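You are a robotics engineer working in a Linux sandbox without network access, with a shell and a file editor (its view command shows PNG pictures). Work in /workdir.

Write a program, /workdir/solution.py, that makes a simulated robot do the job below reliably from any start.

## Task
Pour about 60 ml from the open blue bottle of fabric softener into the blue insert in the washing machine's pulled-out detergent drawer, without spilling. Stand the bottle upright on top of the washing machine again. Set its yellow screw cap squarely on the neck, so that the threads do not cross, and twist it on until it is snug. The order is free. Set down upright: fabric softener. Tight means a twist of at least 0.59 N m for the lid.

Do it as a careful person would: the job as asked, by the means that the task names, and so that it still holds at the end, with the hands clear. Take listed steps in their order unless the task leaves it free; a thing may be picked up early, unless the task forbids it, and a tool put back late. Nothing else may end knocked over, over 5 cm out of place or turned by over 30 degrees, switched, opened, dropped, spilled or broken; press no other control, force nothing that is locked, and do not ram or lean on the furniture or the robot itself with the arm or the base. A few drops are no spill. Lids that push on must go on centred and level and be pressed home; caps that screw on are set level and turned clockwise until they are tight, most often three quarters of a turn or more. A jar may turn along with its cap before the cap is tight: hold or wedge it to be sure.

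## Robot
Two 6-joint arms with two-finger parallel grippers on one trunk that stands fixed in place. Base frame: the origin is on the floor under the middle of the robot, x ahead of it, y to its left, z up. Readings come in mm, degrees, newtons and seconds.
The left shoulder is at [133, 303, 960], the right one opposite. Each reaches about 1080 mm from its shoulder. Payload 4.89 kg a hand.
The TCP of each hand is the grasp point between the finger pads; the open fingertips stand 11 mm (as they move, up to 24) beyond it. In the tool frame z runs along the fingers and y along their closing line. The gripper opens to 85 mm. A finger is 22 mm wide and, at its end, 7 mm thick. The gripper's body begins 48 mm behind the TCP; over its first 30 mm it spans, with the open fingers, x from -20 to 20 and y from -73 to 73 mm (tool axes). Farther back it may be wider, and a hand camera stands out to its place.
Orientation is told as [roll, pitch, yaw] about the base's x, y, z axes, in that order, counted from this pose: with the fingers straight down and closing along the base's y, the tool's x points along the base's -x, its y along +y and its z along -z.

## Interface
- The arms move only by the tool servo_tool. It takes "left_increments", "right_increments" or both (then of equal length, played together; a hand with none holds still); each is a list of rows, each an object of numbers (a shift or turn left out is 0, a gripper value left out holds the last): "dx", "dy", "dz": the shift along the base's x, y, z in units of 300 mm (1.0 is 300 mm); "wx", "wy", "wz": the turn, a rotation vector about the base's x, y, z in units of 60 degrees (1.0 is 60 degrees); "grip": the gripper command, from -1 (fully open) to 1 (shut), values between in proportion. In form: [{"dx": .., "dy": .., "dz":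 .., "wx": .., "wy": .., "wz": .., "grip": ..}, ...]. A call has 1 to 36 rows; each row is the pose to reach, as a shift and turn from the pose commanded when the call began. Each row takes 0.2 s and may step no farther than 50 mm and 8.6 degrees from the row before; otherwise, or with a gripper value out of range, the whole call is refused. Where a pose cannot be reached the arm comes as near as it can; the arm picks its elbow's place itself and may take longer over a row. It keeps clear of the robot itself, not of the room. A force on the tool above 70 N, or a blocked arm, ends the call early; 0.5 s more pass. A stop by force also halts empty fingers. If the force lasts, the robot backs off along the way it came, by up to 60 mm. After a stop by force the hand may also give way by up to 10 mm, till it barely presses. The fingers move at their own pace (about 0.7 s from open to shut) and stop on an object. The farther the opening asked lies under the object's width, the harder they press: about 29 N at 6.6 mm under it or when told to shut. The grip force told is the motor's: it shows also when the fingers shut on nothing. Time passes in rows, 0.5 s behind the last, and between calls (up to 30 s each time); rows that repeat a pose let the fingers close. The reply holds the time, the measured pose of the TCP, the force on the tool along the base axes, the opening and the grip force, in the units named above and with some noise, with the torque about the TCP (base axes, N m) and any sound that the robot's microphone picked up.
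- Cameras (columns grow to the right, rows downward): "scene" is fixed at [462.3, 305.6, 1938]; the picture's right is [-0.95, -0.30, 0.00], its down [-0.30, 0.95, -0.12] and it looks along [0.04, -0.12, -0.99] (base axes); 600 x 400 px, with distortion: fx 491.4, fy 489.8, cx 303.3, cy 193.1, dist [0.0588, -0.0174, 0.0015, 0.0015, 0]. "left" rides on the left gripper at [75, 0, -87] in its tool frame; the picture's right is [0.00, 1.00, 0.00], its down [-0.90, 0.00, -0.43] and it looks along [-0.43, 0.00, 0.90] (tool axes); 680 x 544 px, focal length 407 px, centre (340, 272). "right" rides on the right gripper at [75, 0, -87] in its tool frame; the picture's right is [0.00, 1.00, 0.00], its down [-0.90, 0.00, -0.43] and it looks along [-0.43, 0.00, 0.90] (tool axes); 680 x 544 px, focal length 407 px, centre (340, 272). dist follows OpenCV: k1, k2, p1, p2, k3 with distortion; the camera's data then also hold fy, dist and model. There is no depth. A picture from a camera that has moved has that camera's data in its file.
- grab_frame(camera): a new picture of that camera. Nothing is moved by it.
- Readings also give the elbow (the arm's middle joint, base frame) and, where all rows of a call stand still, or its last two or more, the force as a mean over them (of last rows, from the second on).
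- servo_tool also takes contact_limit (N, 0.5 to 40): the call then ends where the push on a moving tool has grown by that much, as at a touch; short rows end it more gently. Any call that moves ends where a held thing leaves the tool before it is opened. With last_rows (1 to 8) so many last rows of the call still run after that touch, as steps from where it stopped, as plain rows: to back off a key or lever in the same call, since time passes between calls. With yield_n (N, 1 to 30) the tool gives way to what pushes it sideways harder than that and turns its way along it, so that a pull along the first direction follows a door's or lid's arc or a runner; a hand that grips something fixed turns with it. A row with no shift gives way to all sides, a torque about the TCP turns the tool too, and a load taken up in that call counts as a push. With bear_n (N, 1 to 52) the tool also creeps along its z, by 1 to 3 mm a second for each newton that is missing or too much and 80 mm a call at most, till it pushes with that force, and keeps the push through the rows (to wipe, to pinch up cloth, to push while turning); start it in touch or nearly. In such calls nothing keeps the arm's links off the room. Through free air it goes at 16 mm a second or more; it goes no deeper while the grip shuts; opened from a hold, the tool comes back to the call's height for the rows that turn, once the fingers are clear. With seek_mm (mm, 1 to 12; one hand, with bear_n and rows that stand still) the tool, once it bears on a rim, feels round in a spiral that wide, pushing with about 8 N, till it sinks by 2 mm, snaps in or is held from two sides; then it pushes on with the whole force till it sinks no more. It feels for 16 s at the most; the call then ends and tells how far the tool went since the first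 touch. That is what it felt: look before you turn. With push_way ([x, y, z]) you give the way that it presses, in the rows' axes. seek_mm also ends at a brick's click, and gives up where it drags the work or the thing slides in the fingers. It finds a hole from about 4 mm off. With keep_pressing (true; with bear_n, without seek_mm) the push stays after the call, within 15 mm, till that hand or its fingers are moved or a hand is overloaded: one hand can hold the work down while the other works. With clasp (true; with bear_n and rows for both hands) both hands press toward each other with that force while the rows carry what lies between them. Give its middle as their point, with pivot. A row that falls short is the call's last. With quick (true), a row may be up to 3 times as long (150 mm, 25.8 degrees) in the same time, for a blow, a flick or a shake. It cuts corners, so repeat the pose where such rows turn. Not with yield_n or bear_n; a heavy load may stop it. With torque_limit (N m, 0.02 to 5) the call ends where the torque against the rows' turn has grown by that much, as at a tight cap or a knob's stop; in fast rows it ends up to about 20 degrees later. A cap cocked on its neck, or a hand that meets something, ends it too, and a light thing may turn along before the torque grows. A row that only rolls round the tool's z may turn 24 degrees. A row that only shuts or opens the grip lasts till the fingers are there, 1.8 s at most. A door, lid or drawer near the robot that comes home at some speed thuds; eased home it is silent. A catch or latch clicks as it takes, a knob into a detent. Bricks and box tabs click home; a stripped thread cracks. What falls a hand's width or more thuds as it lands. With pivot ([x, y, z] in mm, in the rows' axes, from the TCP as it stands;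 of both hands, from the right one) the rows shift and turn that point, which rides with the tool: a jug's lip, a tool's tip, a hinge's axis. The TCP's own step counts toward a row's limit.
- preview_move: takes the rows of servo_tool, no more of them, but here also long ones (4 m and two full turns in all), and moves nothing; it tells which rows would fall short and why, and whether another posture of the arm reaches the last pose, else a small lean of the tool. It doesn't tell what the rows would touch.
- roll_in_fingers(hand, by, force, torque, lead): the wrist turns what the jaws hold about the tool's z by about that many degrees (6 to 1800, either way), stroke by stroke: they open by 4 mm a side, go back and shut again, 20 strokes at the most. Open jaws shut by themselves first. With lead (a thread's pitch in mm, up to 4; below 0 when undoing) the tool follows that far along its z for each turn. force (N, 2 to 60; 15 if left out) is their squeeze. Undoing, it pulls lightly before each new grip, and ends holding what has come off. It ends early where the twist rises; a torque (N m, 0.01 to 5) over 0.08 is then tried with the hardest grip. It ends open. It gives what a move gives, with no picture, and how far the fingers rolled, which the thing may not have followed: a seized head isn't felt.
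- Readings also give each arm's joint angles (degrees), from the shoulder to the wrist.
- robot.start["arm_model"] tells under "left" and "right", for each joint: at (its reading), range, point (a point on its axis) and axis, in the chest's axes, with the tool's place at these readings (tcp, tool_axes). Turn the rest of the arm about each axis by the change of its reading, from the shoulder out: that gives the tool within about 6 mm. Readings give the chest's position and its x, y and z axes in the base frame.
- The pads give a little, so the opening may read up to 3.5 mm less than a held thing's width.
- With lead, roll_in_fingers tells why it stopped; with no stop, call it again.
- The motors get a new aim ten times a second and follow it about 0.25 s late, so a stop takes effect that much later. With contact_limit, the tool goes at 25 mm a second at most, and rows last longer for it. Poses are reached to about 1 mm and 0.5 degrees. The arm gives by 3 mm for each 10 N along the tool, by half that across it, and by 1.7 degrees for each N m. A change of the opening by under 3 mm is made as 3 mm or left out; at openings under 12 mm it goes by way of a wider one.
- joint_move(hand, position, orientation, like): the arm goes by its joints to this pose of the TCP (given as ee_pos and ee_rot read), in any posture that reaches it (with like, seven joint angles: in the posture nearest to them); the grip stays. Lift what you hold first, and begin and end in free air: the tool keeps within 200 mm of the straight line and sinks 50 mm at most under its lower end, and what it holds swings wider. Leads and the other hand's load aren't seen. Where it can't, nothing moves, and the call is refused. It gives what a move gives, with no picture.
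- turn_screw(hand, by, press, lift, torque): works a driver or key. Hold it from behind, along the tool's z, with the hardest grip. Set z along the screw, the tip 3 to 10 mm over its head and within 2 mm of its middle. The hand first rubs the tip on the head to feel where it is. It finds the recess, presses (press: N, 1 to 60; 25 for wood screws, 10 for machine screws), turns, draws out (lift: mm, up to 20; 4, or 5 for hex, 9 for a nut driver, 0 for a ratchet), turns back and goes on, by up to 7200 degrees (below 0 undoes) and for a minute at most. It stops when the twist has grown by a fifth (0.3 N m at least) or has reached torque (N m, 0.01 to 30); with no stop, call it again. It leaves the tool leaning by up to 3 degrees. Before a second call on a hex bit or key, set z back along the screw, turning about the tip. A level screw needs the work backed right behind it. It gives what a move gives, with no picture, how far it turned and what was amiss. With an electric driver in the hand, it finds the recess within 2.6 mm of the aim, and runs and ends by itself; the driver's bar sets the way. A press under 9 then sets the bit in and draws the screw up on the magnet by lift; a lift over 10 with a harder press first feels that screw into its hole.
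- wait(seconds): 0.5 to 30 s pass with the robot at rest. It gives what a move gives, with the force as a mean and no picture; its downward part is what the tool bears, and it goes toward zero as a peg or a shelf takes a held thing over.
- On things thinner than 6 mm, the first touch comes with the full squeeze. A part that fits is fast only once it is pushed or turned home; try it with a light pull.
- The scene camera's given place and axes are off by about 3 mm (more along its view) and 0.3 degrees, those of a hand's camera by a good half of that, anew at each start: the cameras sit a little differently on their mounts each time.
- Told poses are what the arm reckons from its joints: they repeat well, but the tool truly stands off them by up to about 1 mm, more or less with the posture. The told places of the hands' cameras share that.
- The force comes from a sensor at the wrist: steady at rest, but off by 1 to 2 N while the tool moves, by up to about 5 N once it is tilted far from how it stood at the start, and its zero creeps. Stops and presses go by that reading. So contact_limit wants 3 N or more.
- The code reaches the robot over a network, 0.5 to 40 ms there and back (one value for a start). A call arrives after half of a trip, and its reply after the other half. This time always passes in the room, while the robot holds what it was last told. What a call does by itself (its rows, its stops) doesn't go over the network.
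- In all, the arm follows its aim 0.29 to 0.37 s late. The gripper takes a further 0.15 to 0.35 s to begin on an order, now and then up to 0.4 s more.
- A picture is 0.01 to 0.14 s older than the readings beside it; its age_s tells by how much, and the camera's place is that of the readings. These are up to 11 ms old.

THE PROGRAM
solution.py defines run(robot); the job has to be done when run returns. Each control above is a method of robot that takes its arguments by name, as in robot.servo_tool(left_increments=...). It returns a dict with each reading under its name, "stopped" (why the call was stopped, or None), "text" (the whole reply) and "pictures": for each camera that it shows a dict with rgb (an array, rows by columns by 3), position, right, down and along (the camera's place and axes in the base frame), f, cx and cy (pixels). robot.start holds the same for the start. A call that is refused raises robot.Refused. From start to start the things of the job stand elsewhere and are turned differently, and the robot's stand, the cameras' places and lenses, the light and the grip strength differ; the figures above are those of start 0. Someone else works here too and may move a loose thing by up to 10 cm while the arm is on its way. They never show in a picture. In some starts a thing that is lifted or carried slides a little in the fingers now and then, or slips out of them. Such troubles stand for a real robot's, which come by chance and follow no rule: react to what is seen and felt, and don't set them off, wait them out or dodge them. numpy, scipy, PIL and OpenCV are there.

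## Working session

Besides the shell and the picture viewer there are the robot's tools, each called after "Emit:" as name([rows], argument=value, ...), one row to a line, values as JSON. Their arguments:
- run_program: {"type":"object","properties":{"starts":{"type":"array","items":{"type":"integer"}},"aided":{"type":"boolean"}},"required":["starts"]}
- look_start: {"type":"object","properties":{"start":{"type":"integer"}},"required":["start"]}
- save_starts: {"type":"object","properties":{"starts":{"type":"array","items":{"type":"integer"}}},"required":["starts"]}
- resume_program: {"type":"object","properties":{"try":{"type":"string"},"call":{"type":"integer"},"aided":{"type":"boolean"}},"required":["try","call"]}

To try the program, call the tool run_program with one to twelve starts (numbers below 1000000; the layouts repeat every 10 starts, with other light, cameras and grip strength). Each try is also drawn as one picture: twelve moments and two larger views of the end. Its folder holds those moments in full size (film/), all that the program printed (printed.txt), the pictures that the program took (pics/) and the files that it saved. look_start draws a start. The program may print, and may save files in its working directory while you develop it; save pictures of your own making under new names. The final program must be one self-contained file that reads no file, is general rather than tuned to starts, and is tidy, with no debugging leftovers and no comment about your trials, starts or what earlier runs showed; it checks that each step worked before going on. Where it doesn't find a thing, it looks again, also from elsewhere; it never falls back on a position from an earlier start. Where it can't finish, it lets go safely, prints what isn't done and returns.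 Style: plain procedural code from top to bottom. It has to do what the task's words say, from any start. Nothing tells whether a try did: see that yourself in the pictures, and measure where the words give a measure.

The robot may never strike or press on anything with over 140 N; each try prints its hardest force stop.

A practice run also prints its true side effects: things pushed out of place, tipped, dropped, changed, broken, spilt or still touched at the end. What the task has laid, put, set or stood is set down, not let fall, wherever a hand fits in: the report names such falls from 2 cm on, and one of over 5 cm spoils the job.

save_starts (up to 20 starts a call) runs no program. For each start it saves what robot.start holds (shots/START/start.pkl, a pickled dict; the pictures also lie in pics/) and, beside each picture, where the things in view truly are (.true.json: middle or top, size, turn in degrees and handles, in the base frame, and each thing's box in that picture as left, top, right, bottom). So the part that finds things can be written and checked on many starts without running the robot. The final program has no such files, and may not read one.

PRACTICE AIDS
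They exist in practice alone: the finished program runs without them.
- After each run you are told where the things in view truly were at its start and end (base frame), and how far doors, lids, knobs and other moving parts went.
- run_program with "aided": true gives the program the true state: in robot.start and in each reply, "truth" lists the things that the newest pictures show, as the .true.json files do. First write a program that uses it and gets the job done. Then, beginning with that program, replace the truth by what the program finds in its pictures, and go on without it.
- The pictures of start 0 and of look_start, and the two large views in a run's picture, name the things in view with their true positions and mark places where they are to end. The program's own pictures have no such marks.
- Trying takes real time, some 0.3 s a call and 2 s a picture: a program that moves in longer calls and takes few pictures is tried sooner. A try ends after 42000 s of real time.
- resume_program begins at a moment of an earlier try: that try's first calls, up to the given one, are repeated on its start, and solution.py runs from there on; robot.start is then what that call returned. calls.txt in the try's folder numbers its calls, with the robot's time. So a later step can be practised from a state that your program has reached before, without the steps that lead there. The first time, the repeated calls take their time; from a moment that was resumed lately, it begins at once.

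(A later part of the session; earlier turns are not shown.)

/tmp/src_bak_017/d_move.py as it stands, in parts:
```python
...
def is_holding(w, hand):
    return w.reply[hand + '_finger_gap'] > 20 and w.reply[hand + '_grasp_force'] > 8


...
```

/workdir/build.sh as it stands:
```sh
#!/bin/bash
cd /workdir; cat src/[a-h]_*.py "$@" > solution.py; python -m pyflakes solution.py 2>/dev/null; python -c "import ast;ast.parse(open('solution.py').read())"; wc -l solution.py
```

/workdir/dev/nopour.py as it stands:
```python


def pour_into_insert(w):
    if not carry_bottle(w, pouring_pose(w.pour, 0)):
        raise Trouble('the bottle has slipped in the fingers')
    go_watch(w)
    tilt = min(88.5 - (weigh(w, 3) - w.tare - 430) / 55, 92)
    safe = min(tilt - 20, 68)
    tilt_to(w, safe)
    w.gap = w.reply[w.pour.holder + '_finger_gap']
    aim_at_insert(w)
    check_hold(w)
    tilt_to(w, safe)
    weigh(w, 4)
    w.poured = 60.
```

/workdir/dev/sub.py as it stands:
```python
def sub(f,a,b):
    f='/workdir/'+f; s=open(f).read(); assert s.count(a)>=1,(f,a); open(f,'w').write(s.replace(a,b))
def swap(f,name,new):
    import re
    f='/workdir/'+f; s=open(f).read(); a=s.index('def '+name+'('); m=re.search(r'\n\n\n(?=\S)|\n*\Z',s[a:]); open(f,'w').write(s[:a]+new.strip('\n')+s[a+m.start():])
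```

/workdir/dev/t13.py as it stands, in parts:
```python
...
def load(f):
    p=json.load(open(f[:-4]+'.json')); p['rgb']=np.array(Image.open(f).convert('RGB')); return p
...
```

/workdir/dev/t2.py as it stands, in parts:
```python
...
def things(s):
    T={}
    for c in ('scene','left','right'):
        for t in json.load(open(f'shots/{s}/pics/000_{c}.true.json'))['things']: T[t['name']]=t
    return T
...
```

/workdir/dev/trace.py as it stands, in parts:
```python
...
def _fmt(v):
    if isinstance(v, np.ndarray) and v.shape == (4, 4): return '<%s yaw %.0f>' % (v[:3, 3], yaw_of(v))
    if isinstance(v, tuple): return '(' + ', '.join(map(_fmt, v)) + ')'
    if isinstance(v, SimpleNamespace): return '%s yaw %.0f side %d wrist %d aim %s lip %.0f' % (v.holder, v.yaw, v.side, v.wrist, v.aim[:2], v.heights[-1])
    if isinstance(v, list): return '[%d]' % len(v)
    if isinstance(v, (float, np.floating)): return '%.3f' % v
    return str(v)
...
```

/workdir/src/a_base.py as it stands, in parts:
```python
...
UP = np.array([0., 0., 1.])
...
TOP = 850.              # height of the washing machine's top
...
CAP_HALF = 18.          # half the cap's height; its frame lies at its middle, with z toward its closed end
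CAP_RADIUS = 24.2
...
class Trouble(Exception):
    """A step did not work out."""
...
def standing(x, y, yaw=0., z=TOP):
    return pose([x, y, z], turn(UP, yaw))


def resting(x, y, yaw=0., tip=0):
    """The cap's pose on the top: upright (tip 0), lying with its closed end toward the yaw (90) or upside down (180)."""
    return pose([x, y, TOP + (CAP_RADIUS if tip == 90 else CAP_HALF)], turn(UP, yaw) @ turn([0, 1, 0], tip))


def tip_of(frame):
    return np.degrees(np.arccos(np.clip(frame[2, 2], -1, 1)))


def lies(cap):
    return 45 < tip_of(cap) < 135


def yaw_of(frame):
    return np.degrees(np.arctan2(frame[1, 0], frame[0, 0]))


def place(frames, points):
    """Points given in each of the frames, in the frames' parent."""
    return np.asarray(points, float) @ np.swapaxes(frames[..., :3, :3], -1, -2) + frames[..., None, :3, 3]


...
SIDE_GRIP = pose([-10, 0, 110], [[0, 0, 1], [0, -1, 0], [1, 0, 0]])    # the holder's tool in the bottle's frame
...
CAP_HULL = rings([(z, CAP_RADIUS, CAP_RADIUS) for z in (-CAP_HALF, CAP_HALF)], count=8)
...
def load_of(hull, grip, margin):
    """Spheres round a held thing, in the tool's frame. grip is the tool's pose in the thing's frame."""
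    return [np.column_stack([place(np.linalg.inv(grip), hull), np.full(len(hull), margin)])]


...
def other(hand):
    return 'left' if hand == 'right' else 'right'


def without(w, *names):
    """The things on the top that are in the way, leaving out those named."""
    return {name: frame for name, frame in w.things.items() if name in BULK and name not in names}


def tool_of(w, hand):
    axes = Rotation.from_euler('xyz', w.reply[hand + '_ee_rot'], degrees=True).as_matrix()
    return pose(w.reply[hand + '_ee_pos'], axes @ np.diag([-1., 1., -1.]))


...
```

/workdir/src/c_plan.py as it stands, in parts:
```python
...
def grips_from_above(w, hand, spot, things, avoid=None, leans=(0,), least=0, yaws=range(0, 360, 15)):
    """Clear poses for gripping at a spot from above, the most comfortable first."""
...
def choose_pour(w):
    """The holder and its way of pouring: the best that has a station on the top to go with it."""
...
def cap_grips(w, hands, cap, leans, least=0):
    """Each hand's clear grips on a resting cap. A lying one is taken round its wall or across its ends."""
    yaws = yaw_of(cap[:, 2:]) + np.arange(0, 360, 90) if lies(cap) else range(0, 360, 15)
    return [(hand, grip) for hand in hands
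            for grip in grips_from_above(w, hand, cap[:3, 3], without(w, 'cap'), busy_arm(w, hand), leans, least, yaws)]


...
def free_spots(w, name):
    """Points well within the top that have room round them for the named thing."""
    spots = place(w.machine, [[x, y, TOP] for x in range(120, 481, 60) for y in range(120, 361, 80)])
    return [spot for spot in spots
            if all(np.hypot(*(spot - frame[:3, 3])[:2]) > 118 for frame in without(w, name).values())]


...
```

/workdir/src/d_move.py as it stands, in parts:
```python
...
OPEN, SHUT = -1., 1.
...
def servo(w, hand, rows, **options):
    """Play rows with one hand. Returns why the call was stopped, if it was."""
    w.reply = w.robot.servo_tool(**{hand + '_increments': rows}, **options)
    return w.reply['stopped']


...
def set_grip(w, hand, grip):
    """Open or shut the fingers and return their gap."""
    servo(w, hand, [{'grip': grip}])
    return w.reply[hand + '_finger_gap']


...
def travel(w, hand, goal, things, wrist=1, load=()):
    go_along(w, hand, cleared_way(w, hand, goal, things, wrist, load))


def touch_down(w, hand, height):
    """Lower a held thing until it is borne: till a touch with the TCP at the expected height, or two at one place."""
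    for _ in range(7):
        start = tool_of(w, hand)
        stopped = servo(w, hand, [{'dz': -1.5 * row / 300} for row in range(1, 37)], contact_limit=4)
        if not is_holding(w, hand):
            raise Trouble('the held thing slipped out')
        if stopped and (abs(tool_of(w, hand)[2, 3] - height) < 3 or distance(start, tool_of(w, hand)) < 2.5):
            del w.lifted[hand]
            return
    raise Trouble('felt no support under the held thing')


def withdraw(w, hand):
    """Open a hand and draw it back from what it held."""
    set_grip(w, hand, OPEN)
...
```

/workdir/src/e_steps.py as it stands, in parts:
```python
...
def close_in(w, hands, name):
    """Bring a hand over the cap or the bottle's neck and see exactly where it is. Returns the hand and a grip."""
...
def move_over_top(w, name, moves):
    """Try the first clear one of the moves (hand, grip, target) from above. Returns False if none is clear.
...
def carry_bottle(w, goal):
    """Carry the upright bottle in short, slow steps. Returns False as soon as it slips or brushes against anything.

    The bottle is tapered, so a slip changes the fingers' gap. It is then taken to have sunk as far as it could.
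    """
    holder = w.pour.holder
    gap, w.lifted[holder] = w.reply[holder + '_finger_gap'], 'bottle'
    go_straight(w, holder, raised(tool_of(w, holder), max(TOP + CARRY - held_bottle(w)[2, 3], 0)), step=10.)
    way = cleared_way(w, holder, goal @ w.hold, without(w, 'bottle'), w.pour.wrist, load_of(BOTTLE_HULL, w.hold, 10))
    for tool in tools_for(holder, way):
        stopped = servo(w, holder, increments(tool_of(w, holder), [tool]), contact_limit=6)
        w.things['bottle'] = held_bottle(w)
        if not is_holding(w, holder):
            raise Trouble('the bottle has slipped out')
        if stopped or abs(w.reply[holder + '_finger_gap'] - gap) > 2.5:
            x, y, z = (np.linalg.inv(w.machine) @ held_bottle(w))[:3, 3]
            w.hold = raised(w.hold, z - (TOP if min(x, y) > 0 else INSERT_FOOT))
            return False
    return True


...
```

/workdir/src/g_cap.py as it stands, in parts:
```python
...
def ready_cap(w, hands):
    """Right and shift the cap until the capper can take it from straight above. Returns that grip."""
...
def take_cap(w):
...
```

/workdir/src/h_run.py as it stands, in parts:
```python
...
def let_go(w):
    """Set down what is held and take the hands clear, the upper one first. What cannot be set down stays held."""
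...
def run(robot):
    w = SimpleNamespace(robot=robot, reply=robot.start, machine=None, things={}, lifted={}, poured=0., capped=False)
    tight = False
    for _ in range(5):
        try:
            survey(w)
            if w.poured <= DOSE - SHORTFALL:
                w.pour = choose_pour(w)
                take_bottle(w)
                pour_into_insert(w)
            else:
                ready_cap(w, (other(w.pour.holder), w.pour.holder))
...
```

Emit:
run_program(starts=[4], aided=true)

```text
start 4: the program ran to its end; ended at 328 s after 172 calls; force stops 0; side effects: none; picture: runs/022_start4/film.png
truly, at the start (base frame, mm): fabric softener middle [527.0, 337.0, 981.0], turned 127.0 degrees; detergent insert middle [504.0, -8.0, 766.0], turned 0.0 degrees; washing machine top top [690.0, 310.0, 850.0], turned -90.0 degrees
truly, at the end (base frame, mm): fabric softener middle [644.0, 244.0, 981.0], turned 46.0 degrees; detergent insert middle [504.0, -8.0, 766.0], turned 0.0 degrees; washing machine top top [690.0, 310.0, 850.0], turned -90.0 degrees; lid middle [644.0, 244.0, 1099.0], turned 65.0 degrees; gall soap bottle cap middle [722.0, 410.0, 1019.0], turned -90.0 degrees; washing machine detergent drawer middle [504.0, -33.0, 763.0], slid to 170.0 (shut 0.0, open 170.0); gall soap bottle middle [722.0, 410.0, 938.0], turned -90.0 degrees
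truly, parts that move: washing machine programme dial turns from 0 (shut) to 300 (open) degrees: 0 at the start, 0 to 0 on the way, 0 at the end; washing machine detergent drawer slides from 0 (shut) to 170 (open) mm: 170 at the start, 170 to 170 on the way, 170 at the end; washing machine start key slides from 0 (shut) to 2 (open) mm: -0 at the start, -0 to -0 on the way, -0 at the end; washing machine power key slides from 0 (shut) to 2 (open) mm: -0 at the start, -0 to -0 on the way, -0 at the end; washing machine door turns from 0 (shut) to 125 (open) degrees: 0 at the start, 0 to 0 on the way, 0 at the end; tumble dryer programme dial turns from 0 (shut) to 210 (open) degrees: 0 at the start, 0 to 0 on the way, 0 at the end
t_limit': 4} p [875.8, 290.6, 877.9] F [0.5, -0.1, 0.9] gap 48.8 | stopped in row 16 (left hand): the force on the tool changed by as much as was asked; the commanded pose now l
 219.2 set_grip ['left'] -> 84.800 
 221.4 move_over_top ['cap'] -> True 
 222.3 has_stayed ['left', 'cap'] -> True <[876.1 291.2 868. ] yaw 0> share 0.53 fab[607.0, 283.0, 981.0]/48.0/0 lid[877.0, 291.0, 868.0]/-27.0/0
 225.6 has_stayed ['left', 'bottle'] -> True <[606.1 283.5 850. ] yaw 46> share 0.97 fab[607.0, 283.0, 981.0]/48.0/0 lid[877.0, 291.0, 868.0]/-27.0/0
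 226.5 has_stayed ['left', 'bottle'] -> True <[606.1 283.6 850. ] yaw 46> share 0.97 fab[607.0, 283.0, 981.0]/48.0/0 lid[877.0, 291.0, 868.0]/-27.0/0
 228.4 has_stayed ['left', 'bottle'] -> True <[606.2 283.6 850. ] yaw 46> share 0.97 fab[607.0, 283.0, 981.0]/48.0/0 lid[877.0, 291.0, 868.0]/-27.0/0
 232.8 set_grip ['right'] -> 61.200 31.6
 232.8 take_bottle  -> None 
 238.0 carry_bottle  -> True 
 242.6   servo right {'contact_limit': 4} p [639.9, 239.6, 960.1] F [-2.6, -0.6, -5.3] gap 61.2 | stopped in row 20 (right hand): the force on the tool changed by as much as was asked; the commanded pose now 
 243.8 set_grip ['right'] -> 84.800 
 243.8 stand_bottle  -> None 
 246.8 set_grip ['right'] -> 61.200 31.3
 250.1 has_stayed ['left', 'cap'] -> True <[876.3 291.1 868. ] yaw 0> share 0.66 fab[648.0, 247.0, 982.0]/47.0/0 lid[877.0, 291.0, 868.0]/-27.0/0
 251.8 has_stayed ['left', 'cap'] -> True <[875.5 291.  868. ] yaw 0> share 0.69 fab[648.0, 247.0, 982.0]/47.0/0 lid[877.0, 291.0, 868.0]/-27.0/0
 257.0 set_grip ['left'] -> 48.800 31.7
 259.2 cap_in_hand  -> <[878.3 292.5 988. ] yaw -0> share 0.84 fab[648.0, 247.0, 982.0]/47.0/0 lid[876.0, 292.0, 993.0]/-27.0/0
 259.2 take_cap  -> <[878.3 292.5 988. ] yaw -0> 
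 262.9 cap_in_hand  -> <[ 683.2  245.6 1172.9] yaw 1> share 1.00 fab[648.0, 247.0, 982.0]/47.0/0 lid[682.0, 245.0, 1177.0]/-26.0/0
 270.8   servo left {'bear_n': 8} p [646.4, 247.1, 1101.1] F [0.48, 0.04, 2.29] gap 48.4 | 
 270.8 cap_in_hand  -> <[ 648.2  247.7 1097.4] yaw 1> share 1.00 fab[648.0, 247.0, 982.0]/47.0/0 lid[647.0, 247.0, 1102.0]/-26.0/0
 270.8 seat_cap  -> True mouth [ 647.9  247.6 1087. ]
 272.7 set_grip ['left'] -> 85.200 
 305.3 set_grip ['left'] -> 49.100 31.7
 320.4 tighten_cap  -> True ([-0.01, -0.02, 0.75], [0.26, -0.26, -1.04], [648.1, 246.4, 1102.1])
 321.9 set_grip ['left'] -> 84.800 
 325.6 set_grip ['right'] -> 85.200 
Done: about 60 ml poured, and the bottle stands closed on the machine.
```

```bash
cd /workdir; cut -c1-230 runs/022_start4/printed.txt | head -80
```

```text
   0.0 survey  -> None {'insert': '<[502.5  -1.9 741. ] yaw 93>', 'bottle': '<[524.9 344.2 850. ] yaw 129>', 'cap': '<[848.7 228.3 868. ] yaw 0>', 'soap': '<[722.4 412.1 850. ] yaw 8>'}
   0.0 choose_pour  -> right yaw 45 side 1 wrist -1 aim [502.5  -1.9] lip 868 
   6.8 has_stayed ['left', 'bottle'] -> True <[526.  337.6 850. ] yaw -49> share 1.00 fab[527.0, 337.0, 981.0]/127.0/0
   9.6 has_stayed ['left', 'bottle'] -> True <[525.7 337.2 850. ] yaw -49> share 0.94 fab[527.0, 337.0, 981.0]/127.0/0 lid[850.0, 220.0, 868.0]/-90.0/0
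  14.8 set_grip ['left'] -> 42.000 31.0
  26.3   servo left {'contact_limit': 4} p [526.4, 318.3, 1104.3] F [0.0, -0.1, -2.7] gap 42.0 | stopped in row 16 (left hand): the force on the tool changed by as much as was asked; the commanded pose now l
  27.8 set_grip ['left'] -> 85.200 
  30.0 move_over_top ['bottle'] -> True 
  34.3 has_stayed ['left', 'bottle'] -> True <[525.2 316.9 850. ] yaw 40> share 0.97 fab[526.0, 316.0, 981.0]/42.0/0
  45.2 has_stayed ['left', 'bottle'] -> True <[525.2 316.8 850. ] yaw 40> share 1.00 fab[526.0, 316.0, 981.0]/42.0/0 lid[850.0, 220.0, 868.0]/-90.0/0
  47.2 has_stayed ['left', 'bottle'] -> True <[525.1 316.8 850. ] yaw 40> share 1.00 fab[526.0, 316.0, 981.0]/42.0/0 lid[850.0, 220.0, 868.0]/-90.0/0
  51.6 set_grip ['right'] -> 61.200 31.6
  51.6 take_bottle  -> None 
  74.6 carry_bottle  -> True 
  82.8 weigh  -> 417.600 tilt 0.3 tare -35 gap 58.8
  88.9 aim_at_insert  -> None <[501.3  -7.  741. ] yaw 92> share 1.00
  88.9 check_hold  -> None share 0.75 lip error [-6.9 -0.1 14.6]fab[588.0, -97.0, 909.0]/51.0/68 lid[850.0, 220.0, 868.0]/-90.0/0
  95.7 weigh  -> 410.961 tilt 68.3 tare -35 gap 58.8
 125.6 carry_bottle  -> True 
 129.5   servo right {'contact_limit': 4} p [602.1, 277.9, 950.5] F [-2.8, -0.7, -6.0] gap 58.8 | stopped in row 17 (right hand): the force on the tool changed by as much as was asked; the commanded pose now 
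 130.7   servo right {'contact_limit': 4} p [602.2, 278.0, 950.2] F [-2.8, -0.7, -5.5] gap 58.8 | stopped in row 3 (right hand): the force on the tool changed by as much as was asked; the commanded pose now l
 131.9 set_grip ['right'] -> 85.200 
 131.9 stand_bottle  -> None 
 134.9 set_grip ['right'] -> 61.200 31.4
 140.4 has_stayed ['left', 'cap'] -> True <[849.6 221.  868. ] yaw 0> share 0.50 fab[608.0, 283.0, 982.0]/49.0/0 lid[850.0, 220.0, 868.0]/-90.0/0
 142.1 has_stayed ['left', 'cap'] -> True <[848.9 220.4 868. ] yaw 0> share 0.69 fab[608.0, 283.0, 982.0]/49.0/0 lid[850.0, 220.0, 868.0]/-90.0/0
 147.4 set_grip ['left'] -> 49.700 30.9
 149.6   servo left {} p [849.4, 220.3, 1002.4] F [-0.1, -0.2, -0.3] gap 38.7 | stopped in row 8 (left hand): the held thing left the tool; the commanded pose is now the measured one
 149.6 take_cap FAILED Trouble('stopped in row 8 (left hand): the held thing left the tool; the commanded pose is now the measured one')
A step failed: stopped in row 8 (left hand): the held thing left the tool; the commanded pose is now the measured one.
 151.6 set_grip ['left'] -> 85.200 
 153.1 set_grip ['right'] -> 85.200 
 155.3 survey  -> None {'insert': '<[501.3  -7.  741. ] yaw 92>', 'bottle': '<[606.4 281.5 850. ] yaw 45>', 'cap': '<[818.4 267.4 868. ] yaw 0>', 'soap': '<[722.4 412.1 850. ] yaw 8>'}
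 156.7 has_stayed ['left', 'cap'] -> True <[817.8 260.3 868. ] yaw 0> share 0.56 fab[608.0, 283.0, 981.0]/49.0/0 lid[819.0, 259.0, 868.0]/-18.0/0
 159.6 has_stayed ['left', 'bottle'] -> True <[606.1 283.7 850. ] yaw 47> share 1.00 fab[608.0, 283.0, 981.0]/49.0/0 lid[819.0, 259.0, 868.0]/-18.0/0
 160.5 has_stayed ['left', 'bottle'] -> True <[606.4 283.7 850. ] yaw 47> share 1.00 fab[608.0, 283.0, 981.0]/49.0/0 lid[819.0, 259.0, 868.0]/-18.0/0
 162.4 has_stayed ['left', 'bottle'] -> True <[606.6 283.7 850. ] yaw 47> share 1.00 fab[608.0, 283.0, 981.0]/49.0/0 lid[819.0, 259.0, 868.0]/-18.0/0
 166.6 set_grip ['right'] -> 61.200 31.6
 166.6 take_bottle  -> None 
 169.2 carry_bottle  -> True 
 173.6   servo right {'contact_limit': 4} p [599.3, 275.6, 960.4] F [-2.9, -1.4, -5.3] gap 61.2 | stopped in row 20 (right hand): the force on the tool changed by as much as was asked; the commanded pose now 
 174.9 set_grip ['right'] -> 85.200 
 174.9 stand_bottle  -> None 
 177.7 set_grip ['right'] -> 61.200 31.5
 180.6 has_stayed ['left', 'cap'] -> True <[818.5 259.7 868. ] yaw 0> share 0.59 fab[607.0, 283.0, 982.0]/48.0/0 lid[819.0, 259.0, 868.0]/-18.0/0
 182.3 has_stayed ['left', 'cap'] -> True <[818.  259.5 868. ] yaw 0> share 0.69 fab[607.0, 283.0, 982.0]/48.0/0 lid[819.0, 259.0, 868.0]/-18.0/0
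 187.5 set_grip ['left'] -> 49.700 31.5
 190.0   servo left {} p [818.8, 260.5, 1000.0] F [0.3, -0.1, 0.1] gap 0.0 | stopped in row 8 (left hand): the held thing left the tool; the commanded pose is now the measured one
 190.0 take_cap FAILED Trouble('stopped in row 8 (left hand): the held thing left the tool; the commanded pose is now the measured one')
A step failed: stopped in row 8 (left hand): the held thing left the tool; the commanded pose is now the measured one.
 191.9 set_grip ['left'] -> 84.800 
 193.2 set_grip ['right'] -> 84.800 
 195.4 survey  -> None {'insert': '<[501.3  -7.  741. ] yaw 92>', 'bottle': '<[605.1 290.1 850. ] yaw 47>', 'cap': '<[807.8 274.5 868. ] yaw 0>', 'soap': '<[722.4 412.1 850. ] yaw 8>'}
 200.1 has_stayed ['left', 'cap'] -> True <[814.2 278.3 868. ] yaw 0> share 0.84 fab[607.0, 283.0, 981.0]/48.0/0 lid[815.0, 278.0, 868.0]/-27.0/0
 206.5 has_stayed ['left', 'cap'] -> True <[814.3 278.9 868. ] yaw 0> share 0.69 fab[607.0, 283.0, 981.0]/48.0/0 lid[815.0, 278.0, 868.0]/-27.0/0
 211.8 set_grip ['left'] -> 48.800 31.2
 217.7   servo left {'contact_limit': 4} p [875.8, 290.6, 877.9] F [0.5, -0.1, 0.9] gap 48.8 | stopped in row 16 (left hand): the force on the tool changed by as much as was asked; the commanded pose now l
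 219.2 set_grip ['left'] -> 84.800 
 221.4 move_over_top ['cap'] -> True 
 222.3 has_stayed ['left', 'cap'] -> True <[876.1 291.2 868. ] yaw 0> share 0.53 fab[607.0, 283.0, 981.0]/48.0/0 lid[877.0, 291.0, 868.0]/-27.0/0
 225.6 has_stayed ['left', 'bottle'] -> True <[606.1 283.5 850. ] yaw 46> share 0.97 fab[607.0, 283.0, 981.0]/48.0/0 lid[877.0, 291.0, 868.0]/-27.0/0
 226.5 has_stayed ['left', 'bottle'] -> True <[606.1 283.6 850. ] yaw 46> share 0.97 fab[607.0, 283.0, 981.0]/48.0/0 lid[877.0, 291.0, 868.0]/-27.0/0
 228.4 has_stayed ['left', 'bottle'] -> True <[606.2 283.6 850. ] yaw 46> share 0.97 fab[607.0, 283.0, 981.0]/48.0/0 lid[877.0, 291.0, 868.0]/-27.0/0
 232.8 set_grip ['right'] -> 61.200 31.6
 232.8 take_bottle  -> None 
 238.0 carry_bottle  -> True 
 242.6   servo right {'contact_limit': 4} p [639.9, 239.6, 960.1] F [-2.6, -0.6, -5.3] gap 61.2 | stopped in row 20 (right hand): the force on the tool changed by as much as was asked; the commanded pose now 
 243.8 set_grip ['right'] -> 84.800 
 243.8 stand_bottle  -> None 
 246.8 set_grip ['right'] -> 61.200 31.3
 250.1 has_stayed ['left', 'cap'] -> True <[876.3 291.1 868. ] yaw 0> share 0.66 fab[648.0, 247.0, 982.0]/47.0/0 lid[877.0, 291.0, 868.0]/-27.0/0
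 251.8 has_stayed ['left', 'cap'] -> True <[875.5 291.  868. ] yaw 0> share 0.69 fab[648.0, 247.0, 982.0]/47.0/0 lid[877.0, 291.0, 868.0]/-27.0/0
 257.0 set_grip ['left'] -> 48.800 31.7
 259.2 cap_in_hand  -> <[878.3 292.5 988. ] yaw -0> share 0.84 fab[648.0, 247.0, 982.0]/47.0/0 lid[876.0, 292.0, 993.0]/-27.0/0
 259.2 take_cap  -> <[878.3 292.5 988. ] yaw -0> 
 262.9 cap_in_hand  -> <[ 683.2  245.6 1172.9] yaw 1> share 1.00 fab[648.0, 247.0, 982.0]/47.0/0 lid[682.0, 245.0, 1177.0]/-26.0/0
 270.8   servo left {'bear_n': 8} p [646.4, 247.1, 1101.1] F [0.48, 0.04, 2.29] gap 48.4 | 
 270.8 cap_in_hand  -> <[ 648.2  247.7 1097.4] yaw 1> share 1.00 fab[648.0, 247.0, 982.0]/47.0/0 lid[647.0, 247.0, 1102.0]/-26.0/0
 270.8 seat_cap  -> True mouth [ 647.9  247.6 1087. ]
 272.7 set_grip ['left'] -> 85.200 
```

View /workdir/runs/022_start4/film.png

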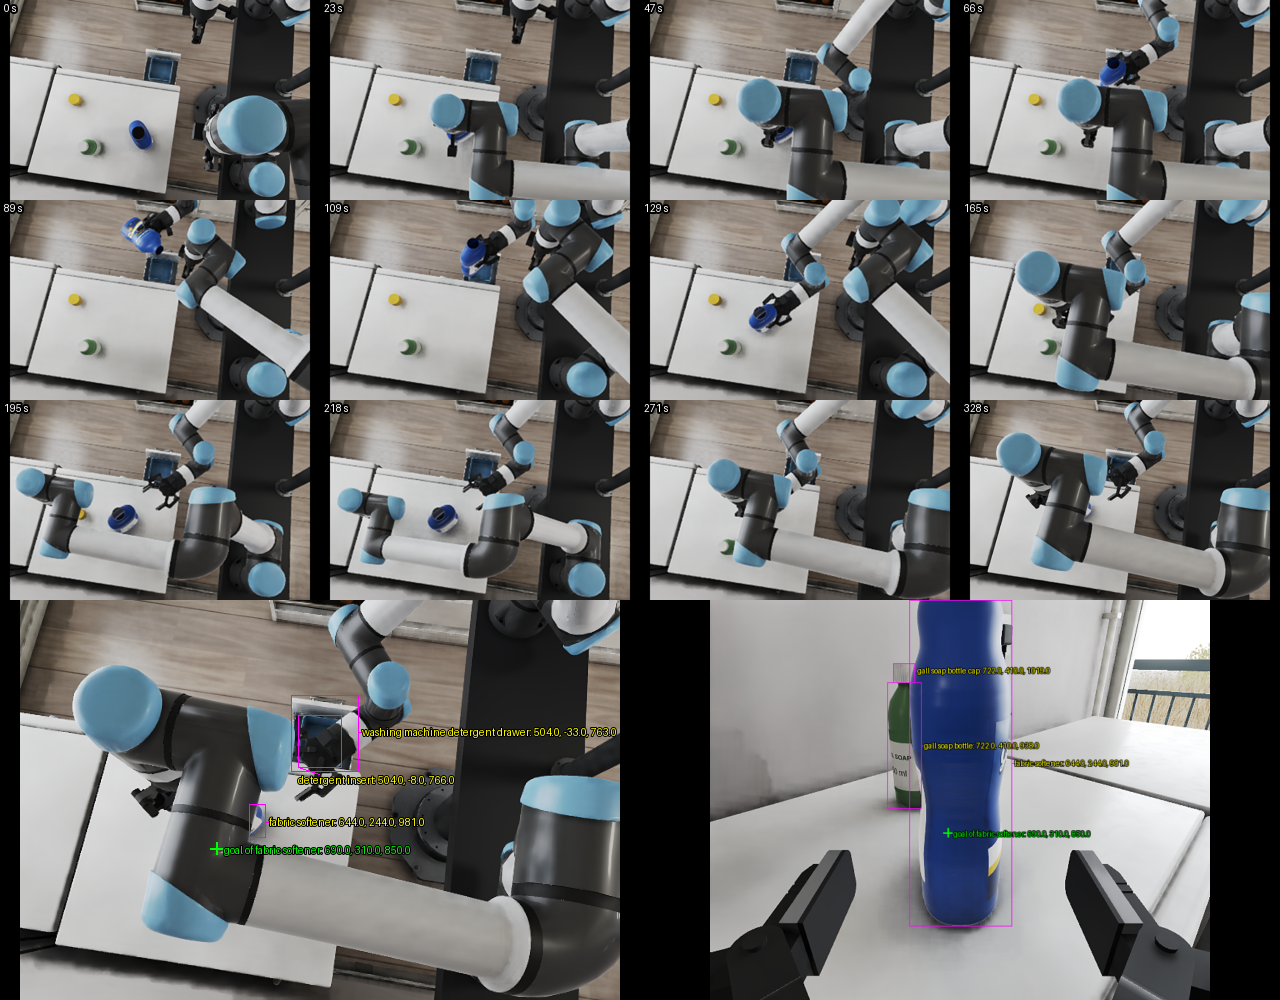

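```bash
cd /workdir; python - <<'EOF'
import sys; sys.path.insert(0,'dev')
from sub import *
sub('src/e_steps.py',"if stopped or abs(w.reply[holder + '_finger_gap'] - gap) > 2.5:","if stopped or not -4 < w.reply[holder + '_finger_gap'] - gap < 2.5:")
sub('src/h_run.py',"for _ in range(5):","for _ in range(8):")
EOF
cat > dev/resume.py <<'EOF'


import pickle
_survey = survey
def survey(w):
    if w.machine is None:
        st = pickle.load(open('/workdir/shots/%d/start.pkl' % START, 'rb'))
        robot, reply = w.robot, w.reply
        w.robot, w.reply = SimpleNamespace(start=st), st
        _survey(w); w.pour = choose_pour(w); w.robot, w.reply = robot, reply
        w.poured, w.hold = 60., SIDE_GRIP
        tool = tool_of(w, w.pour.holder)
        w.things['bottle'] = standing(*place(tool, [[0, 0, -SIDE_GRIP[0, 3]]])[0, :2], yaw_of(tool[:, 2:]))
        raise Trouble('resumed')
    _survey(w)
EOF
grep -n "" runs/017_start4/calls.txt | sed -n '50,66p' | cut -c1-80; grep -n "left the tool" runs/017_start4/printed.txt | cut -c1-200; echo "START = 5" > /tmp/s.py; ./build.sh dev/trace.py dev/nopour.py dev/resume.py /tmp/s.py
```

```text
50:50 116.6 s servo_tool
51:51 118.7 s servo_tool
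52:52 120.9 s servo_tool
53:53 122.4 s servo_tool
54:54 124.7 s servo_tool
55:55 124.7 s grab_frame
56:56 124.7 s grab_frame
57:57 124.7 s grab_frame
58:58 124.9 s grab_frame
59:59 124.9 s grab_frame
60:60 124.9 s grab_frame
61:61 127.8 s servo_tool
62:62 132.1 s joint_move
63:63 133.0 s servo_tool
64:64 133.0 s grab_frame
65:65 133.0 s grab_frame
66:66 142.8 s servo_tool
26: 116.6   servo left {} p [852.3, 220.2, 988.5] F [-0.2, -0.3, -0.2] gap 19.6 | stopped in row 7 (left hand): the held thing left the tool; the commanded pose is now the measured one
27: 116.6 take_cap FAILED Trouble('stopped in row 7 (left hand): the held thing left the tool; the commanded pose is now the measured one')
28:A step failed: stopped in row 7 (left hand): the held thing left the tool; the commanded pose is now the measured one.
1502 solution.py
```

Emit:
resume_program(try="017_start5", call=45, aided=true)

```text
start 5: the program ran to its end; ended at 208 s after 54 calls; force stops 0; side effects: none; picture: runs/023_start5/film.png
truly, at the start (base frame, mm): fabric softener middle [571.0, 129.0, 981.0], turned 14.0 degrees; detergent insert middle [454.0, -8.0, 766.0], turned 0.0 degrees; washing machine top top [640.0, 310.0, 850.0], turned -90.0 degrees; gall soap bottle cap middle [674.0, 410.0, 1019.0], turned -90.0 degrees
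truly, at the end (base frame, mm): fabric softener middle [563.0, 279.0, 981.0], turned 40.0 degrees; detergent insert middle [454.0, -8.0, 766.0], turned 0.0 degrees; washing machine top top [640.0, 310.0, 850.0], turned -90.0 degrees; lid middle [563.0, 279.0, 1099.0], turned -13.0 degrees; washing machine programme dial middle [633.0, 69.0, 779.0], turned to 0.0 degrees (shut 0.0, open 300.0); gall soap bottle cap middle [674.0, 410.0, 1019.0], turned -90.0 degrees; washing machine detergent drawer middle [454.0, -33.0, 763.0], slid to 170.0 (shut 0.0, open 170.0); gall soap bottle middle [674.0, 410.0, 938.0], turned -90.0 degrees
truly, parts that move: washing machine detergent drawer slides from 0 (shut) to 170 (open) mm: 170 at the start, 170 to 170 on the way, 170 at the end; washing machine programme dial turns from 0 (shut) to 300 (open) degrees: 0 at the start, 0 to 0 on the way, 0 at the end; washing machine power key slides from 0 (shut) to 2 (open) mm: -0 at the start, -0 to -0 on the way, -0 at the end; washing machine door turns from 0 (shut) to 125 (open) degrees: 0 at the start, 0 to 0 on the way, 0 at the end; tumble dryer programme dial turns from 0 (shut) to 210 (open) degrees: 0 at the start, 0 to 0 on the way, 0 at the end; washing machine start key slides from 0 (shut) to 2 (open) mm: -0 at the start, -0 to -0 on the way, -0 at the end
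8 
A step failed: resumed.
 102.3 set_grip ['left'] -> 85.100 
 105.7 set_grip ['right'] -> 84.800 
 107.9 survey  -> None {'insert': '<[454.8 -12.9 741. ] yaw -0>', 'bottle': '<[480.9 204.3 850. ] yaw 40>', 'cap': '<[796.7 227.8 868. ] yaw 0>', 'soap': '<[674.  407.6 850. ] yaw 1>'}
 111.9 has_stayed ['left', 'cap'] -> True <[796.3 229.1 868. ] yaw 0> share 0.56 fab[481.0, 206.0, 981.0]/40.0/0 lid[796.0, 230.0, 868.0]/-100.0/0
 115.4 has_stayed ['left', 'bottle'] -> True <[481.5 204.3 850. ] yaw 41> share 0.84 fab[481.0, 206.0, 981.0]/40.0/0 lid[796.0, 230.0, 868.0]/-100.0/0
 116.2 has_stayed ['left', 'bottle'] -> True <[481.4 204.3 850. ] yaw 41> share 0.84 fab[481.0, 206.0, 981.0]/40.0/0 lid[796.0, 230.0, 868.0]/-100.0/0
 118.1 has_stayed ['left', 'bottle'] -> True <[481.5 204.1 850. ] yaw 42> share 0.84 fab[481.0, 206.0, 981.0]/40.0/0 lid[796.0, 230.0, 868.0]/-100.0/0
 122.3 set_grip ['right'] -> 61.200 35.2
 122.3 take_bottle  -> None 
 130.7 carry_bottle  -> True 
 135.2   servo right {'contact_limit': 4} p [555.8, 268.1, 959.7] F [0.1, 4.2, -3.0] gap 61.2 | stopped in row 20 (right hand): the force on the tool changed by as much as was asked; the commanded pose now 
 136.4 set_grip ['right'] -> 85.100 
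 136.4 stand_bottle  -> None 
 139.0 set_grip ['right'] -> 61.200 34.8
 142.4 has_stayed ['left', 'cap'] -> True <[796.2 229.  868. ] yaw 0> share 0.56 fab[564.0, 277.0, 982.0]/43.0/0 lid[796.0, 230.0, 868.0]/-100.0/0
 144.1 has_stayed ['left', 'cap'] -> True <[796. 229. 868.] yaw 0> share 0.62 fab[564.0, 277.0, 982.0]/43.0/0 lid[796.0, 230.0, 868.0]/-100.0/0
 148.9 set_grip ['left'] -> 48.800 35.4
 151.3 cap_in_hand  -> <[796.  228.4 992.8] yaw 0> share 0.78 fab[564.0, 277.0, 982.0]/43.0/0 lid[795.0, 229.0, 992.0]/-100.0/0
 151.3 take_cap  -> <[796.  228.4 992.8] yaw 0> 
 154.8 cap_in_hand  -> <[ 599.1  275.  1165.4] yaw 1> share 1.00 fab[564.0, 277.0, 982.0]/43.0/0 lid[598.0, 276.0, 1166.0]/-100.0/0
 162.3   servo left {'bear_n': 8} p [564.8, 275.8, 1111.7] F [-0.35, 0.26, 1.89] gap 48.8 | 
 162.3 cap_in_hand  -> <[ 565.4  274.7 1101.1] yaw 0> share 1.00 fab[564.0, 276.0, 982.0]/43.0/0 lid[564.0, 276.0, 1102.0]/-101.0/0
 162.3 seat_cap  -> True mouth [ 565.5  274.9 1087. ]
 192.7 set_grip ['left'] -> 49.700 35.3
 201.1 tighten_cap  -> True ([0.07, -0.01, 0.73], [-0.08, -0.36, -1.08], [565.6, 275.7, 1109.7])
 202.5 set_grip ['left'] -> 85.100 
 205.9 set_grip ['right'] -> 85.100 
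Done: about 60 ml poured, and the bottle stands closed on the machine.
```

```bash
cd /workdir; grep -n " 7[3-9]\.\| 8[0-9]\." runs/019_start5/calls.txt; cat > dev/x8.py <<'EOF'


import pickle
def run(robot):
    st = pickle.load(open('/workdir/shots/%d/start.pkl' % START, 'rb'))
    w = SimpleNamespace(robot=SimpleNamespace(start=st), reply=st, machine=None, things={}, lifted={}, poured=60., capped=False)
    survey(w); w.pour = choose_pour(w); w.robot, w.reply = robot, robot.start; w.hold = SIDE_GRIP
    holder = w.pour.holder; capper = other(holder); tool = tool_of(w, holder)
    w.things['bottle'] = standing(*place(tool, [[0, 0, -SIDE_GRIP[0, 3]]])[0, :2], yaw_of(tool[:, 2:]))
    let_go(w); survey(w)
    for u, v, lean, high in CASES:
        try:
            take_cap(w)
            spot = place(w.machine, [[u, v, TOP + high]])[0]
            for grip in grips_from_above(w, capper, spot, without(w, 'cap'), None, (lean,)):
                try:
                    travel(w, capper, grip, without(w, 'cap'), load=load_of(CAP_HULL, w.grip, 3)); break
                except Trouble as e: print('   no way', e)
            print('=== drop', u, v, lean, high)
            set_grip(w, capper, OPEN); w.lifted.clear()
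        except Trouble as e: print('TROUBLE before drop', e)
        for _ in range(2):
            try:
                let_go(w); survey(w); ready_cap(w, (capper, holder)); print('=== ready'); break
            except Trouble as e: print('TROUBLE', e)
EOF
cat > /tmp/s.py <<'EOF'
START = 5
CASES = [(420, 150, 62, 70), (400, 130, 70, 110), (380, 160, 65, 140), (430, 140, 55, 100)]
EOF
./build.sh dev/trace.py dev/x8.py /tmp/s.py
```

```text
30:30 73.1 s servo_tool
31:31 74.5 s servo_tool
32:32 75.5 s servo_tool
33:33 77.5 s servo_tool
34:34 85.7 s servo_tool
35:35 88.7 s servo_tool
36:36 88.7 s grab_frame
1498 solution.py
```

Emit:
resume_program(try="019_start5", call=33, aided=true)

```text
start 5: the program ran to its end; ended at 181 s after 83 calls; force stops 0; side effects: fabric softener/cap was dropped, not set down; picture: runs/024_start5/film.png
truly, at the start (base frame, mm): fabric softener middle [571.0, 129.0, 981.0], turned 14.0 degrees; detergent insert middle [454.0, -8.0, 766.0], turned 0.0 degrees; washing machine top top [640.0, 310.0, 850.0], turned -90.0 degrees; gall soap bottle cap middle [674.0, 410.0, 1019.0], turned -90.0 degrees
truly, at the end (base frame, mm): fabric softener middle [563.0, 278.0, 981.0], turned 40.0 degrees; detergent insert middle [454.0, -8.0, 766.0], turned 0.0 degrees; lid middle [833.0, 205.0, 868.0], turned -76.0 degrees; washing machine programme dial middle [633.0, 69.0, 779.0], turned to 0.0 degrees (shut 0.0, open 300.0); washing machine detergent drawer middle [454.0, -33.0, 763.0], slid to 170.0 (shut 0.0, open 170.0); washing machine plug middle [945.0, 573.0, 1080.0], turned 0.0 degrees; tumble dryer plug middle [1040.0, 564.0, 1080.0], turned 0.0 degrees
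truly, parts that move: washing machine detergent drawer slides from 0 (shut) to 170 (open) mm: 170 at the start, 170 to 170 on the way, 170 at the end; washing machine programme dial turns from 0 (shut) to 300 (open) degrees: 0 at the start, 0 to 0 on the way, 0 at the end; washing machine start key slides from 0 (shut) to 2 (open) mm: -0 at the start, -0 to -0 on the way, -0 at the end; washing machine power key slides from 0 (shut) to 2 (open) mm: -0 at the start, -0 to -0 on the way, -0 at the end; washing machine door turns from 0 (shut) to 125 (open) degrees: 0 at the start, 0 to 0 on the way, 0 at the end
7.0, 218.0, 868.0]/-93.0/0
 133.3 set_grip ['left'] -> 49.700 35.3
 135.5 cap_in_hand  -> <[807.  216.5 994.1] yaw 0> share 0.75 fab[563.0, 278.0, 981.0]/40.0/0 lid[807.0, 218.0, 993.0]/-94.0/1
 135.5 take_cap  -> <[807.  216.5 994.1] yaw 0> 
=== drop 380 160 65 140
 136.9   servo left {} p [807.5, 217.6, 1002.9] F [-0.5, 0.03, 0.0] gap 85.1 | heard: thud
 136.9 set_grip ['left'] -> 85.100 
 137.8 set_grip ['left'] -> 85.100 
 138.6 set_grip ['right'] -> 85.100 
 138.6 survey  -> None {'insert': '<[454.8 -12.9 741. ] yaw -0>', 'bottle': '<[570.6 276.7 850. ] yaw 39>', 'cap': '<[714.2 274.9 868. ] yaw 0>', 'soap': '<[675.8 409.4 850. ] yaw -7>'}
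 145.3 has_stayed ['left', 'cap'] -> True <[711.5 276.9 868. ] yaw 0> share 0.84 fab[563.0, 278.0, 981.0]/40.0/0 lid[712.0, 277.0, 868.0]/-95.0/0
 148.0 has_stayed ['left', 'cap'] -> True <[712.  276.4 868. ] yaw 0> share 0.69 fab[563.0, 278.0, 981.0]/40.0/0 lid[712.0, 277.0, 868.0]/-95.0/0
 152.9 set_grip ['left'] -> 49.700 35.7
 157.3   servo left {'contact_limit': 4} p [834.4, 205.7, 896.0] F [-1.2, -0.8, -0.3] gap 49.1 | stopped in row 3 (left hand): the force on the tool changed by as much as was asked; the commanded pose now li
 158.7 set_grip ['left'] -> 85.100 
 160.9 move_over_top ['cap'] -> True 
 166.7 has_stayed ['left', 'cap'] -> True <[833.9 204.1 868. ] yaw 0> share 0.59 fab[563.0, 278.0, 981.0]/40.0/0 lid[833.0, 205.0, 868.0]/-72.0/0
=== ready
 167.5 has_stayed ['left', 'cap'] -> True <[834. 204. 868.] yaw 0> share 0.69 fab[563.0, 278.0, 981.0]/40.0/0 lid[833.0, 205.0, 868.0]/-72.0/0
 169.2 has_stayed ['left', 'cap'] -> True <[834.2 204.5 868. ] yaw 0> share 0.56 fab[563.0, 278.0, 981.0]/40.0/0 lid[833.0, 205.0, 868.0]/-72.0/0
 174.4 set_grip ['left'] -> 49.100 34.3
 176.6 cap_in_hand  -> <[833.3 203.7 995.4] yaw -0> share 0.75 fab[563.0, 278.0, 981.0]/40.0/0 lid[833.0, 205.0, 993.0]/-73.0/0
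 176.6 take_cap  -> <[833.3 203.7 995.4] yaw -0> 
=== drop 430 140 55 100
 178.1   servo left {} p [833.6, 204.5, 1003.5] F [-0.25, -0.08, -0.31] gap 85.1 | heard: thud
 178.1 set_grip ['left'] -> 85.100 
 178.9 set_grip ['left'] -> 85.100 
 179.7 set_grip ['right'] -> 85.100 
 179.7 survey  -> None {'insert': '<[454.8 -12.9 741. ] yaw -0>', 'bottle': '<[569.5 277.1 850. ] yaw 40>', 'cap': '<[834.  203.8 868. ] yaw 0>', 'soap': '<[675.8 409.4 850. ] yaw -7>'}
 180.7 has_stayed ['left', 'cap'] -> True <[833.7 204.2 868. ] yaw 0> share 0.59 fab[563.0, 278.0, 981.0]/40.0/0 lid[833.0, 205.0, 868.0]/-76.0/0
=== ready
```

```bash
cd /workdir; cut -c1-250 runs/024_start5/printed.txt | sed -e 's/fab\[[^]]*\]\/[-0-9.]*\/[0-9]* //; s/stopped in row.*asked.*//; s/.insert.*.bottle/bottle/' | head -90
```

```text
   0.0 survey  -> None {bottle': '<[570.2 130.8 850. ] yaw 8>', 'cap': '<[801.  217.8 868. ] yaw 0>', 'soap': '<[675.8 409.4 850. ] yaw -7>'}
   0.0 choose_pour  -> right yaw 45 side 1 wrist -1 aim [454.8 -12.9] lip 868 
  83.9 set_grip ['left'] -> 85.100 
  85.1 set_grip ['right'] -> 85.100 
  88.5 survey  -> None {bottle': '<[570.3 277.3 850. ] yaw 38>', 'cap': '<[801.  217.8 868. ] yaw 0>', 'soap': '<[675.8 409.4 850. ] yaw -7>'}
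  99.1 has_stayed ['left', 'cap'] -> True <[799.8 219.2 868. ] yaw 0> share 0.56 lid[800.0, 220.0, 868.0]/-90.0/0
 100.8 has_stayed ['left', 'cap'] -> True <[800.1 219.2 868. ] yaw 0> share 0.62 lid[800.0, 220.0, 868.0]/-90.0/0
 105.6 set_grip ['left'] -> 49.700 35.3
 107.8 cap_in_hand  -> <[800.3 219.  994.1] yaw 0> share 0.66 lid[799.0, 220.0, 994.0]/-90.0/1
 107.8 take_cap  -> <[800.3 219.  994.1] yaw 0> 
=== drop 420 150 62 70
 109.2   servo left {} p [799.4, 219.7, 1003.6] F [-0.63, -0.31, -0.51] gap 85.1 | heard: thud
 109.2 set_grip ['left'] -> 85.100 
 110.0 set_grip ['left'] -> 85.100 
 110.8 set_grip ['right'] -> 85.100 
 110.8 survey  -> None {bottle': '<[570.3 277.3 850. ] yaw 38>', 'cap': '<[805.3 216.7 868. ] yaw 0>', 'soap': '<[675.8 409.4 850. ] yaw -7>'}
 112.0 has_stayed ['left', 'cap'] -> True <[804.7 217.2 868. ] yaw 0> share 0.56 lid[805.0, 218.0, 868.0]/-92.0/0
=== ready
 112.9 has_stayed ['left', 'cap'] -> True <[805.1 216.8 868. ] yaw 0> share 0.59 lid[805.0, 218.0, 868.0]/-92.0/0
 114.5 has_stayed ['left', 'cap'] -> True <[804.2 217.  868. ] yaw 0> share 0.59 lid[805.0, 218.0, 868.0]/-92.0/0
 119.4 set_grip ['left'] -> 49.700 35.5
 121.6 cap_in_hand  -> <[806.4 216.6 994. ] yaw -0> share 0.69 lid[806.0, 218.0, 993.0]/-92.0/0
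 121.6 take_cap  -> <[806.4 216.6 994. ] yaw -0> 
=== drop 400 130 70 110
 123.0   servo left {} p [805.7, 217.5, 1002.8] F [-0.45, -0.26, -0.18] gap 85.1 | heard: thud
 123.0 set_grip ['left'] -> 85.100 
 123.8 set_grip ['left'] -> 85.100 
 124.6 set_grip ['right'] -> 85.100 
 124.6 survey  -> None {bottle': '<[570.3 277.3 850. ] yaw 38>', 'cap': '<[807.  217.1 868. ] yaw 0>', 'soap': '<[675.8 409.4 850. ] yaw -7>'}
 125.7 has_stayed ['left', 'cap'] -> True <[808.  217.1 868. ] yaw 0> share 0.59 lid[807.0, 218.0, 868.0]/-93.0/0
=== ready
 126.6 has_stayed ['left', 'cap'] -> True <[806.8 217.4 868. ] yaw 0> share 0.56 lid[807.0, 218.0, 868.0]/-93.0/0
 128.3 has_stayed ['left', 'cap'] -> True <[807.  217.4 868. ] yaw 0> share 0.62 lid[807.0, 218.0, 868.0]/-93.0/0
 133.3 set_grip ['left'] -> 49.700 35.3
 135.5 cap_in_hand  -> <[807.  216.5 994.1] yaw 0> share 0.75 lid[807.0, 218.0, 993.0]/-94.0/1
 135.5 take_cap  -> <[807.  216.5 994.1] yaw 0> 
=== drop 380 160 65 140
 136.9   servo left {} p [807.5, 217.6, 1002.9] F [-0.5, 0.03, 0.0] gap 85.1 | heard: thud
 136.9 set_grip ['left'] -> 85.100 
 137.8 set_grip ['left'] -> 85.100 
 138.6 set_grip ['right'] -> 85.100 
 138.6 survey  -> None {bottle': '<[570.6 276.7 850. ] yaw 39>', 'cap': '<[714.2 274.9 868. ] yaw 0>', 'soap': '<[675.8 409.4 850. ] yaw -7>'}
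 145.3 has_stayed ['left', 'cap'] -> True <[711.5 276.9 868. ] yaw 0> share 0.84 lid[712.0, 277.0, 868.0]/-95.0/0
 148.0 has_stayed ['left', 'cap'] -> True <[712.  276.4 868. ] yaw 0> share 0.69 lid[712.0, 277.0, 868.0]/-95.0/0
 152.9 set_grip ['left'] -> 49.700 35.7
 157.3   servo left {'contact_limit': 4} p [834.4, 205.7, 896.0] F [-1.2, -0.8, -0.3] gap 49.1 | 
 158.7 set_grip ['left'] -> 85.100 
 160.9 move_over_top ['cap'] -> True 
 166.7 has_stayed ['left', 'cap'] -> True <[833.9 204.1 868. ] yaw 0> share 0.59 lid[833.0, 205.0, 868.0]/-72.0/0
=== ready
 167.5 has_stayed ['left', 'cap'] -> True <[834. 204. 868.] yaw 0> share 0.69 lid[833.0, 205.0, 868.0]/-72.0/0
 169.2 has_stayed ['left', 'cap'] -> True <[834.2 204.5 868. ] yaw 0> share 0.56 lid[833.0, 205.0, 868.0]/-72.0/0
 174.4 set_grip ['left'] -> 49.100 34.3
 176.6 cap_in_hand  -> <[833.3 203.7 995.4] yaw -0> share 0.75 lid[833.0, 205.0, 993.0]/-73.0/0
 176.6 take_cap  -> <[833.3 203.7 995.4] yaw -0> 
=== drop 430 140 55 100
 178.1   servo left {} p [833.6, 204.5, 1003.5] F [-0.25, -0.08, -0.31] gap 85.1 | heard: thud
 178.1 set_grip ['left'] -> 85.100 
 178.9 set_grip ['left'] -> 85.100 
 179.7 set_grip ['right'] -> 85.100 
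 179.7 survey  -> None {bottle': '<[569.5 277.1 850. ] yaw 40>', 'cap': '<[834.  203.8 868. ] yaw 0>', 'soap': '<[675.8 409.4 850. ] yaw -7>'}
 180.7 has_stayed ['left', 'cap'] -> True <[833.7 204.2 868. ] yaw 0> share 0.59 lid[833.0, 205.0, 868.0]/-76.0/0
=== ready
```

```bash
cd /workdir; python - <<'EOF'
import sys; sys.path.insert(0,'dev')
from sub import *
swap('src/d_move.py','touch_down','''
def touch_down(w, hand, height):
    """Lower a held thing until it is borne: till a touch with the TCP at the expected height, or three at one place."""
    touches = [np.inf, np.inf]
    for _ in range(10):
        stopped = servo(w, hand, [{'dz': -1.5 * row / 300} for row in range(1, 37)], contact_limit=4)
        if not is_holding(w, hand):
            raise Trouble('the held thing slipped out')
        if stopped:
            touches.append(tool_of(w, hand)[2, 3])
            if abs(touches[-1] - height) < 3 or touches[-3] - touches[-1] < 2:
                del w.lifted[hand]
                return
    raise Trouble('felt no support under the held thing')
''')
EOF
cat > dev/x8.py <<'EOF'


import pickle
def run(robot):
    st = pickle.load(open('/workdir/shots/%d/start.pkl' % START, 'rb'))
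    w = SimpleNamespace(robot=SimpleNamespace(start=st), reply=st, machine=None, things={}, lifted={}, poured=60., capped=False)
    survey(w); w.pour = choose_pour(w); w.robot, w.reply = robot, robot.start; w.hold = SIDE_GRIP
    holder = w.pour.holder; capper = other(holder); tool = tool_of(w, holder); hands = (capper, holder)
    w.things['bottle'] = standing(*place(tool, [[0, 0, -SIDE_GRIP[0, 3]]])[0, :2], yaw_of(tool[:, 2:]))
    let_go(w); survey(w); rng = np.random.default_rng(SEED); real = readiness
    for want in CASES:
        try:
            for _ in range(5):
                close_in(w, hands, 'cap'); cap = w.things['cap']
                if abs(tip_of(cap) - want) < 45: break
                moves = []
                for hand, (lean, back) in product(hands, ((45, -45), (-45, 45))):
                    ends = [e for s in free_spots(w, 'cap') for e in grips_from_above(w, hand, s + CAP_HALF * UP, without(w, 'cap'), None, (back,), 0, range(0, 360, 30))]
                    for (_, grip), end in product(cap_grips(w, [hand], cap, (lean,)), ends):
                        t = end @ np.linalg.inv(grip) @ cap; t[2, 3] = TOP + (CAP_RADIUS if lies(t) else CAP_HALF)
                        if tip_of(t) > tip_of(cap) + 45: moves.append((hand, grip, t))
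                moves = [moves[k] for k in rng.permutation(len(moves))]
                if not move_over_top(w, 'cap', moves): print('no spoiling move'); break
            print('=== spoiled to %.0f' % tip_of(w.things['cap']))
            w.things['cap'] = resting(*w.things['cap'][:2, 3])
        except Trouble as e: print('TROUBLE before', e)
        for _ in range(2):
            try:
                let_go(w); survey(w); ready_cap(w, hands); print('=== ready'); break
            except Trouble as e: print('TROUBLE', e)
EOF
python - <<'EOF'
import sys; sys.path.insert(0,'/workdir/dev')
from sub import *
sub('dev/trace.py',"return '<%s yaw %.0f>' % (v[:3, 3], yaw_of(v))","return '<%s yaw %.0f%s>' % (v[:3, 3], yaw_of(v), ' axis %s' % v[:3, 2] if v[2, 2] < .9 else '')")
EOF
cat > /tmp/s.py <<'EOF'
START, SEED = 5, 1
CASES = [90, 180, 90]
EOF
./build.sh dev/trace.py dev/x8.py /tmp/s.py
```

```text
1505 solution.py
```

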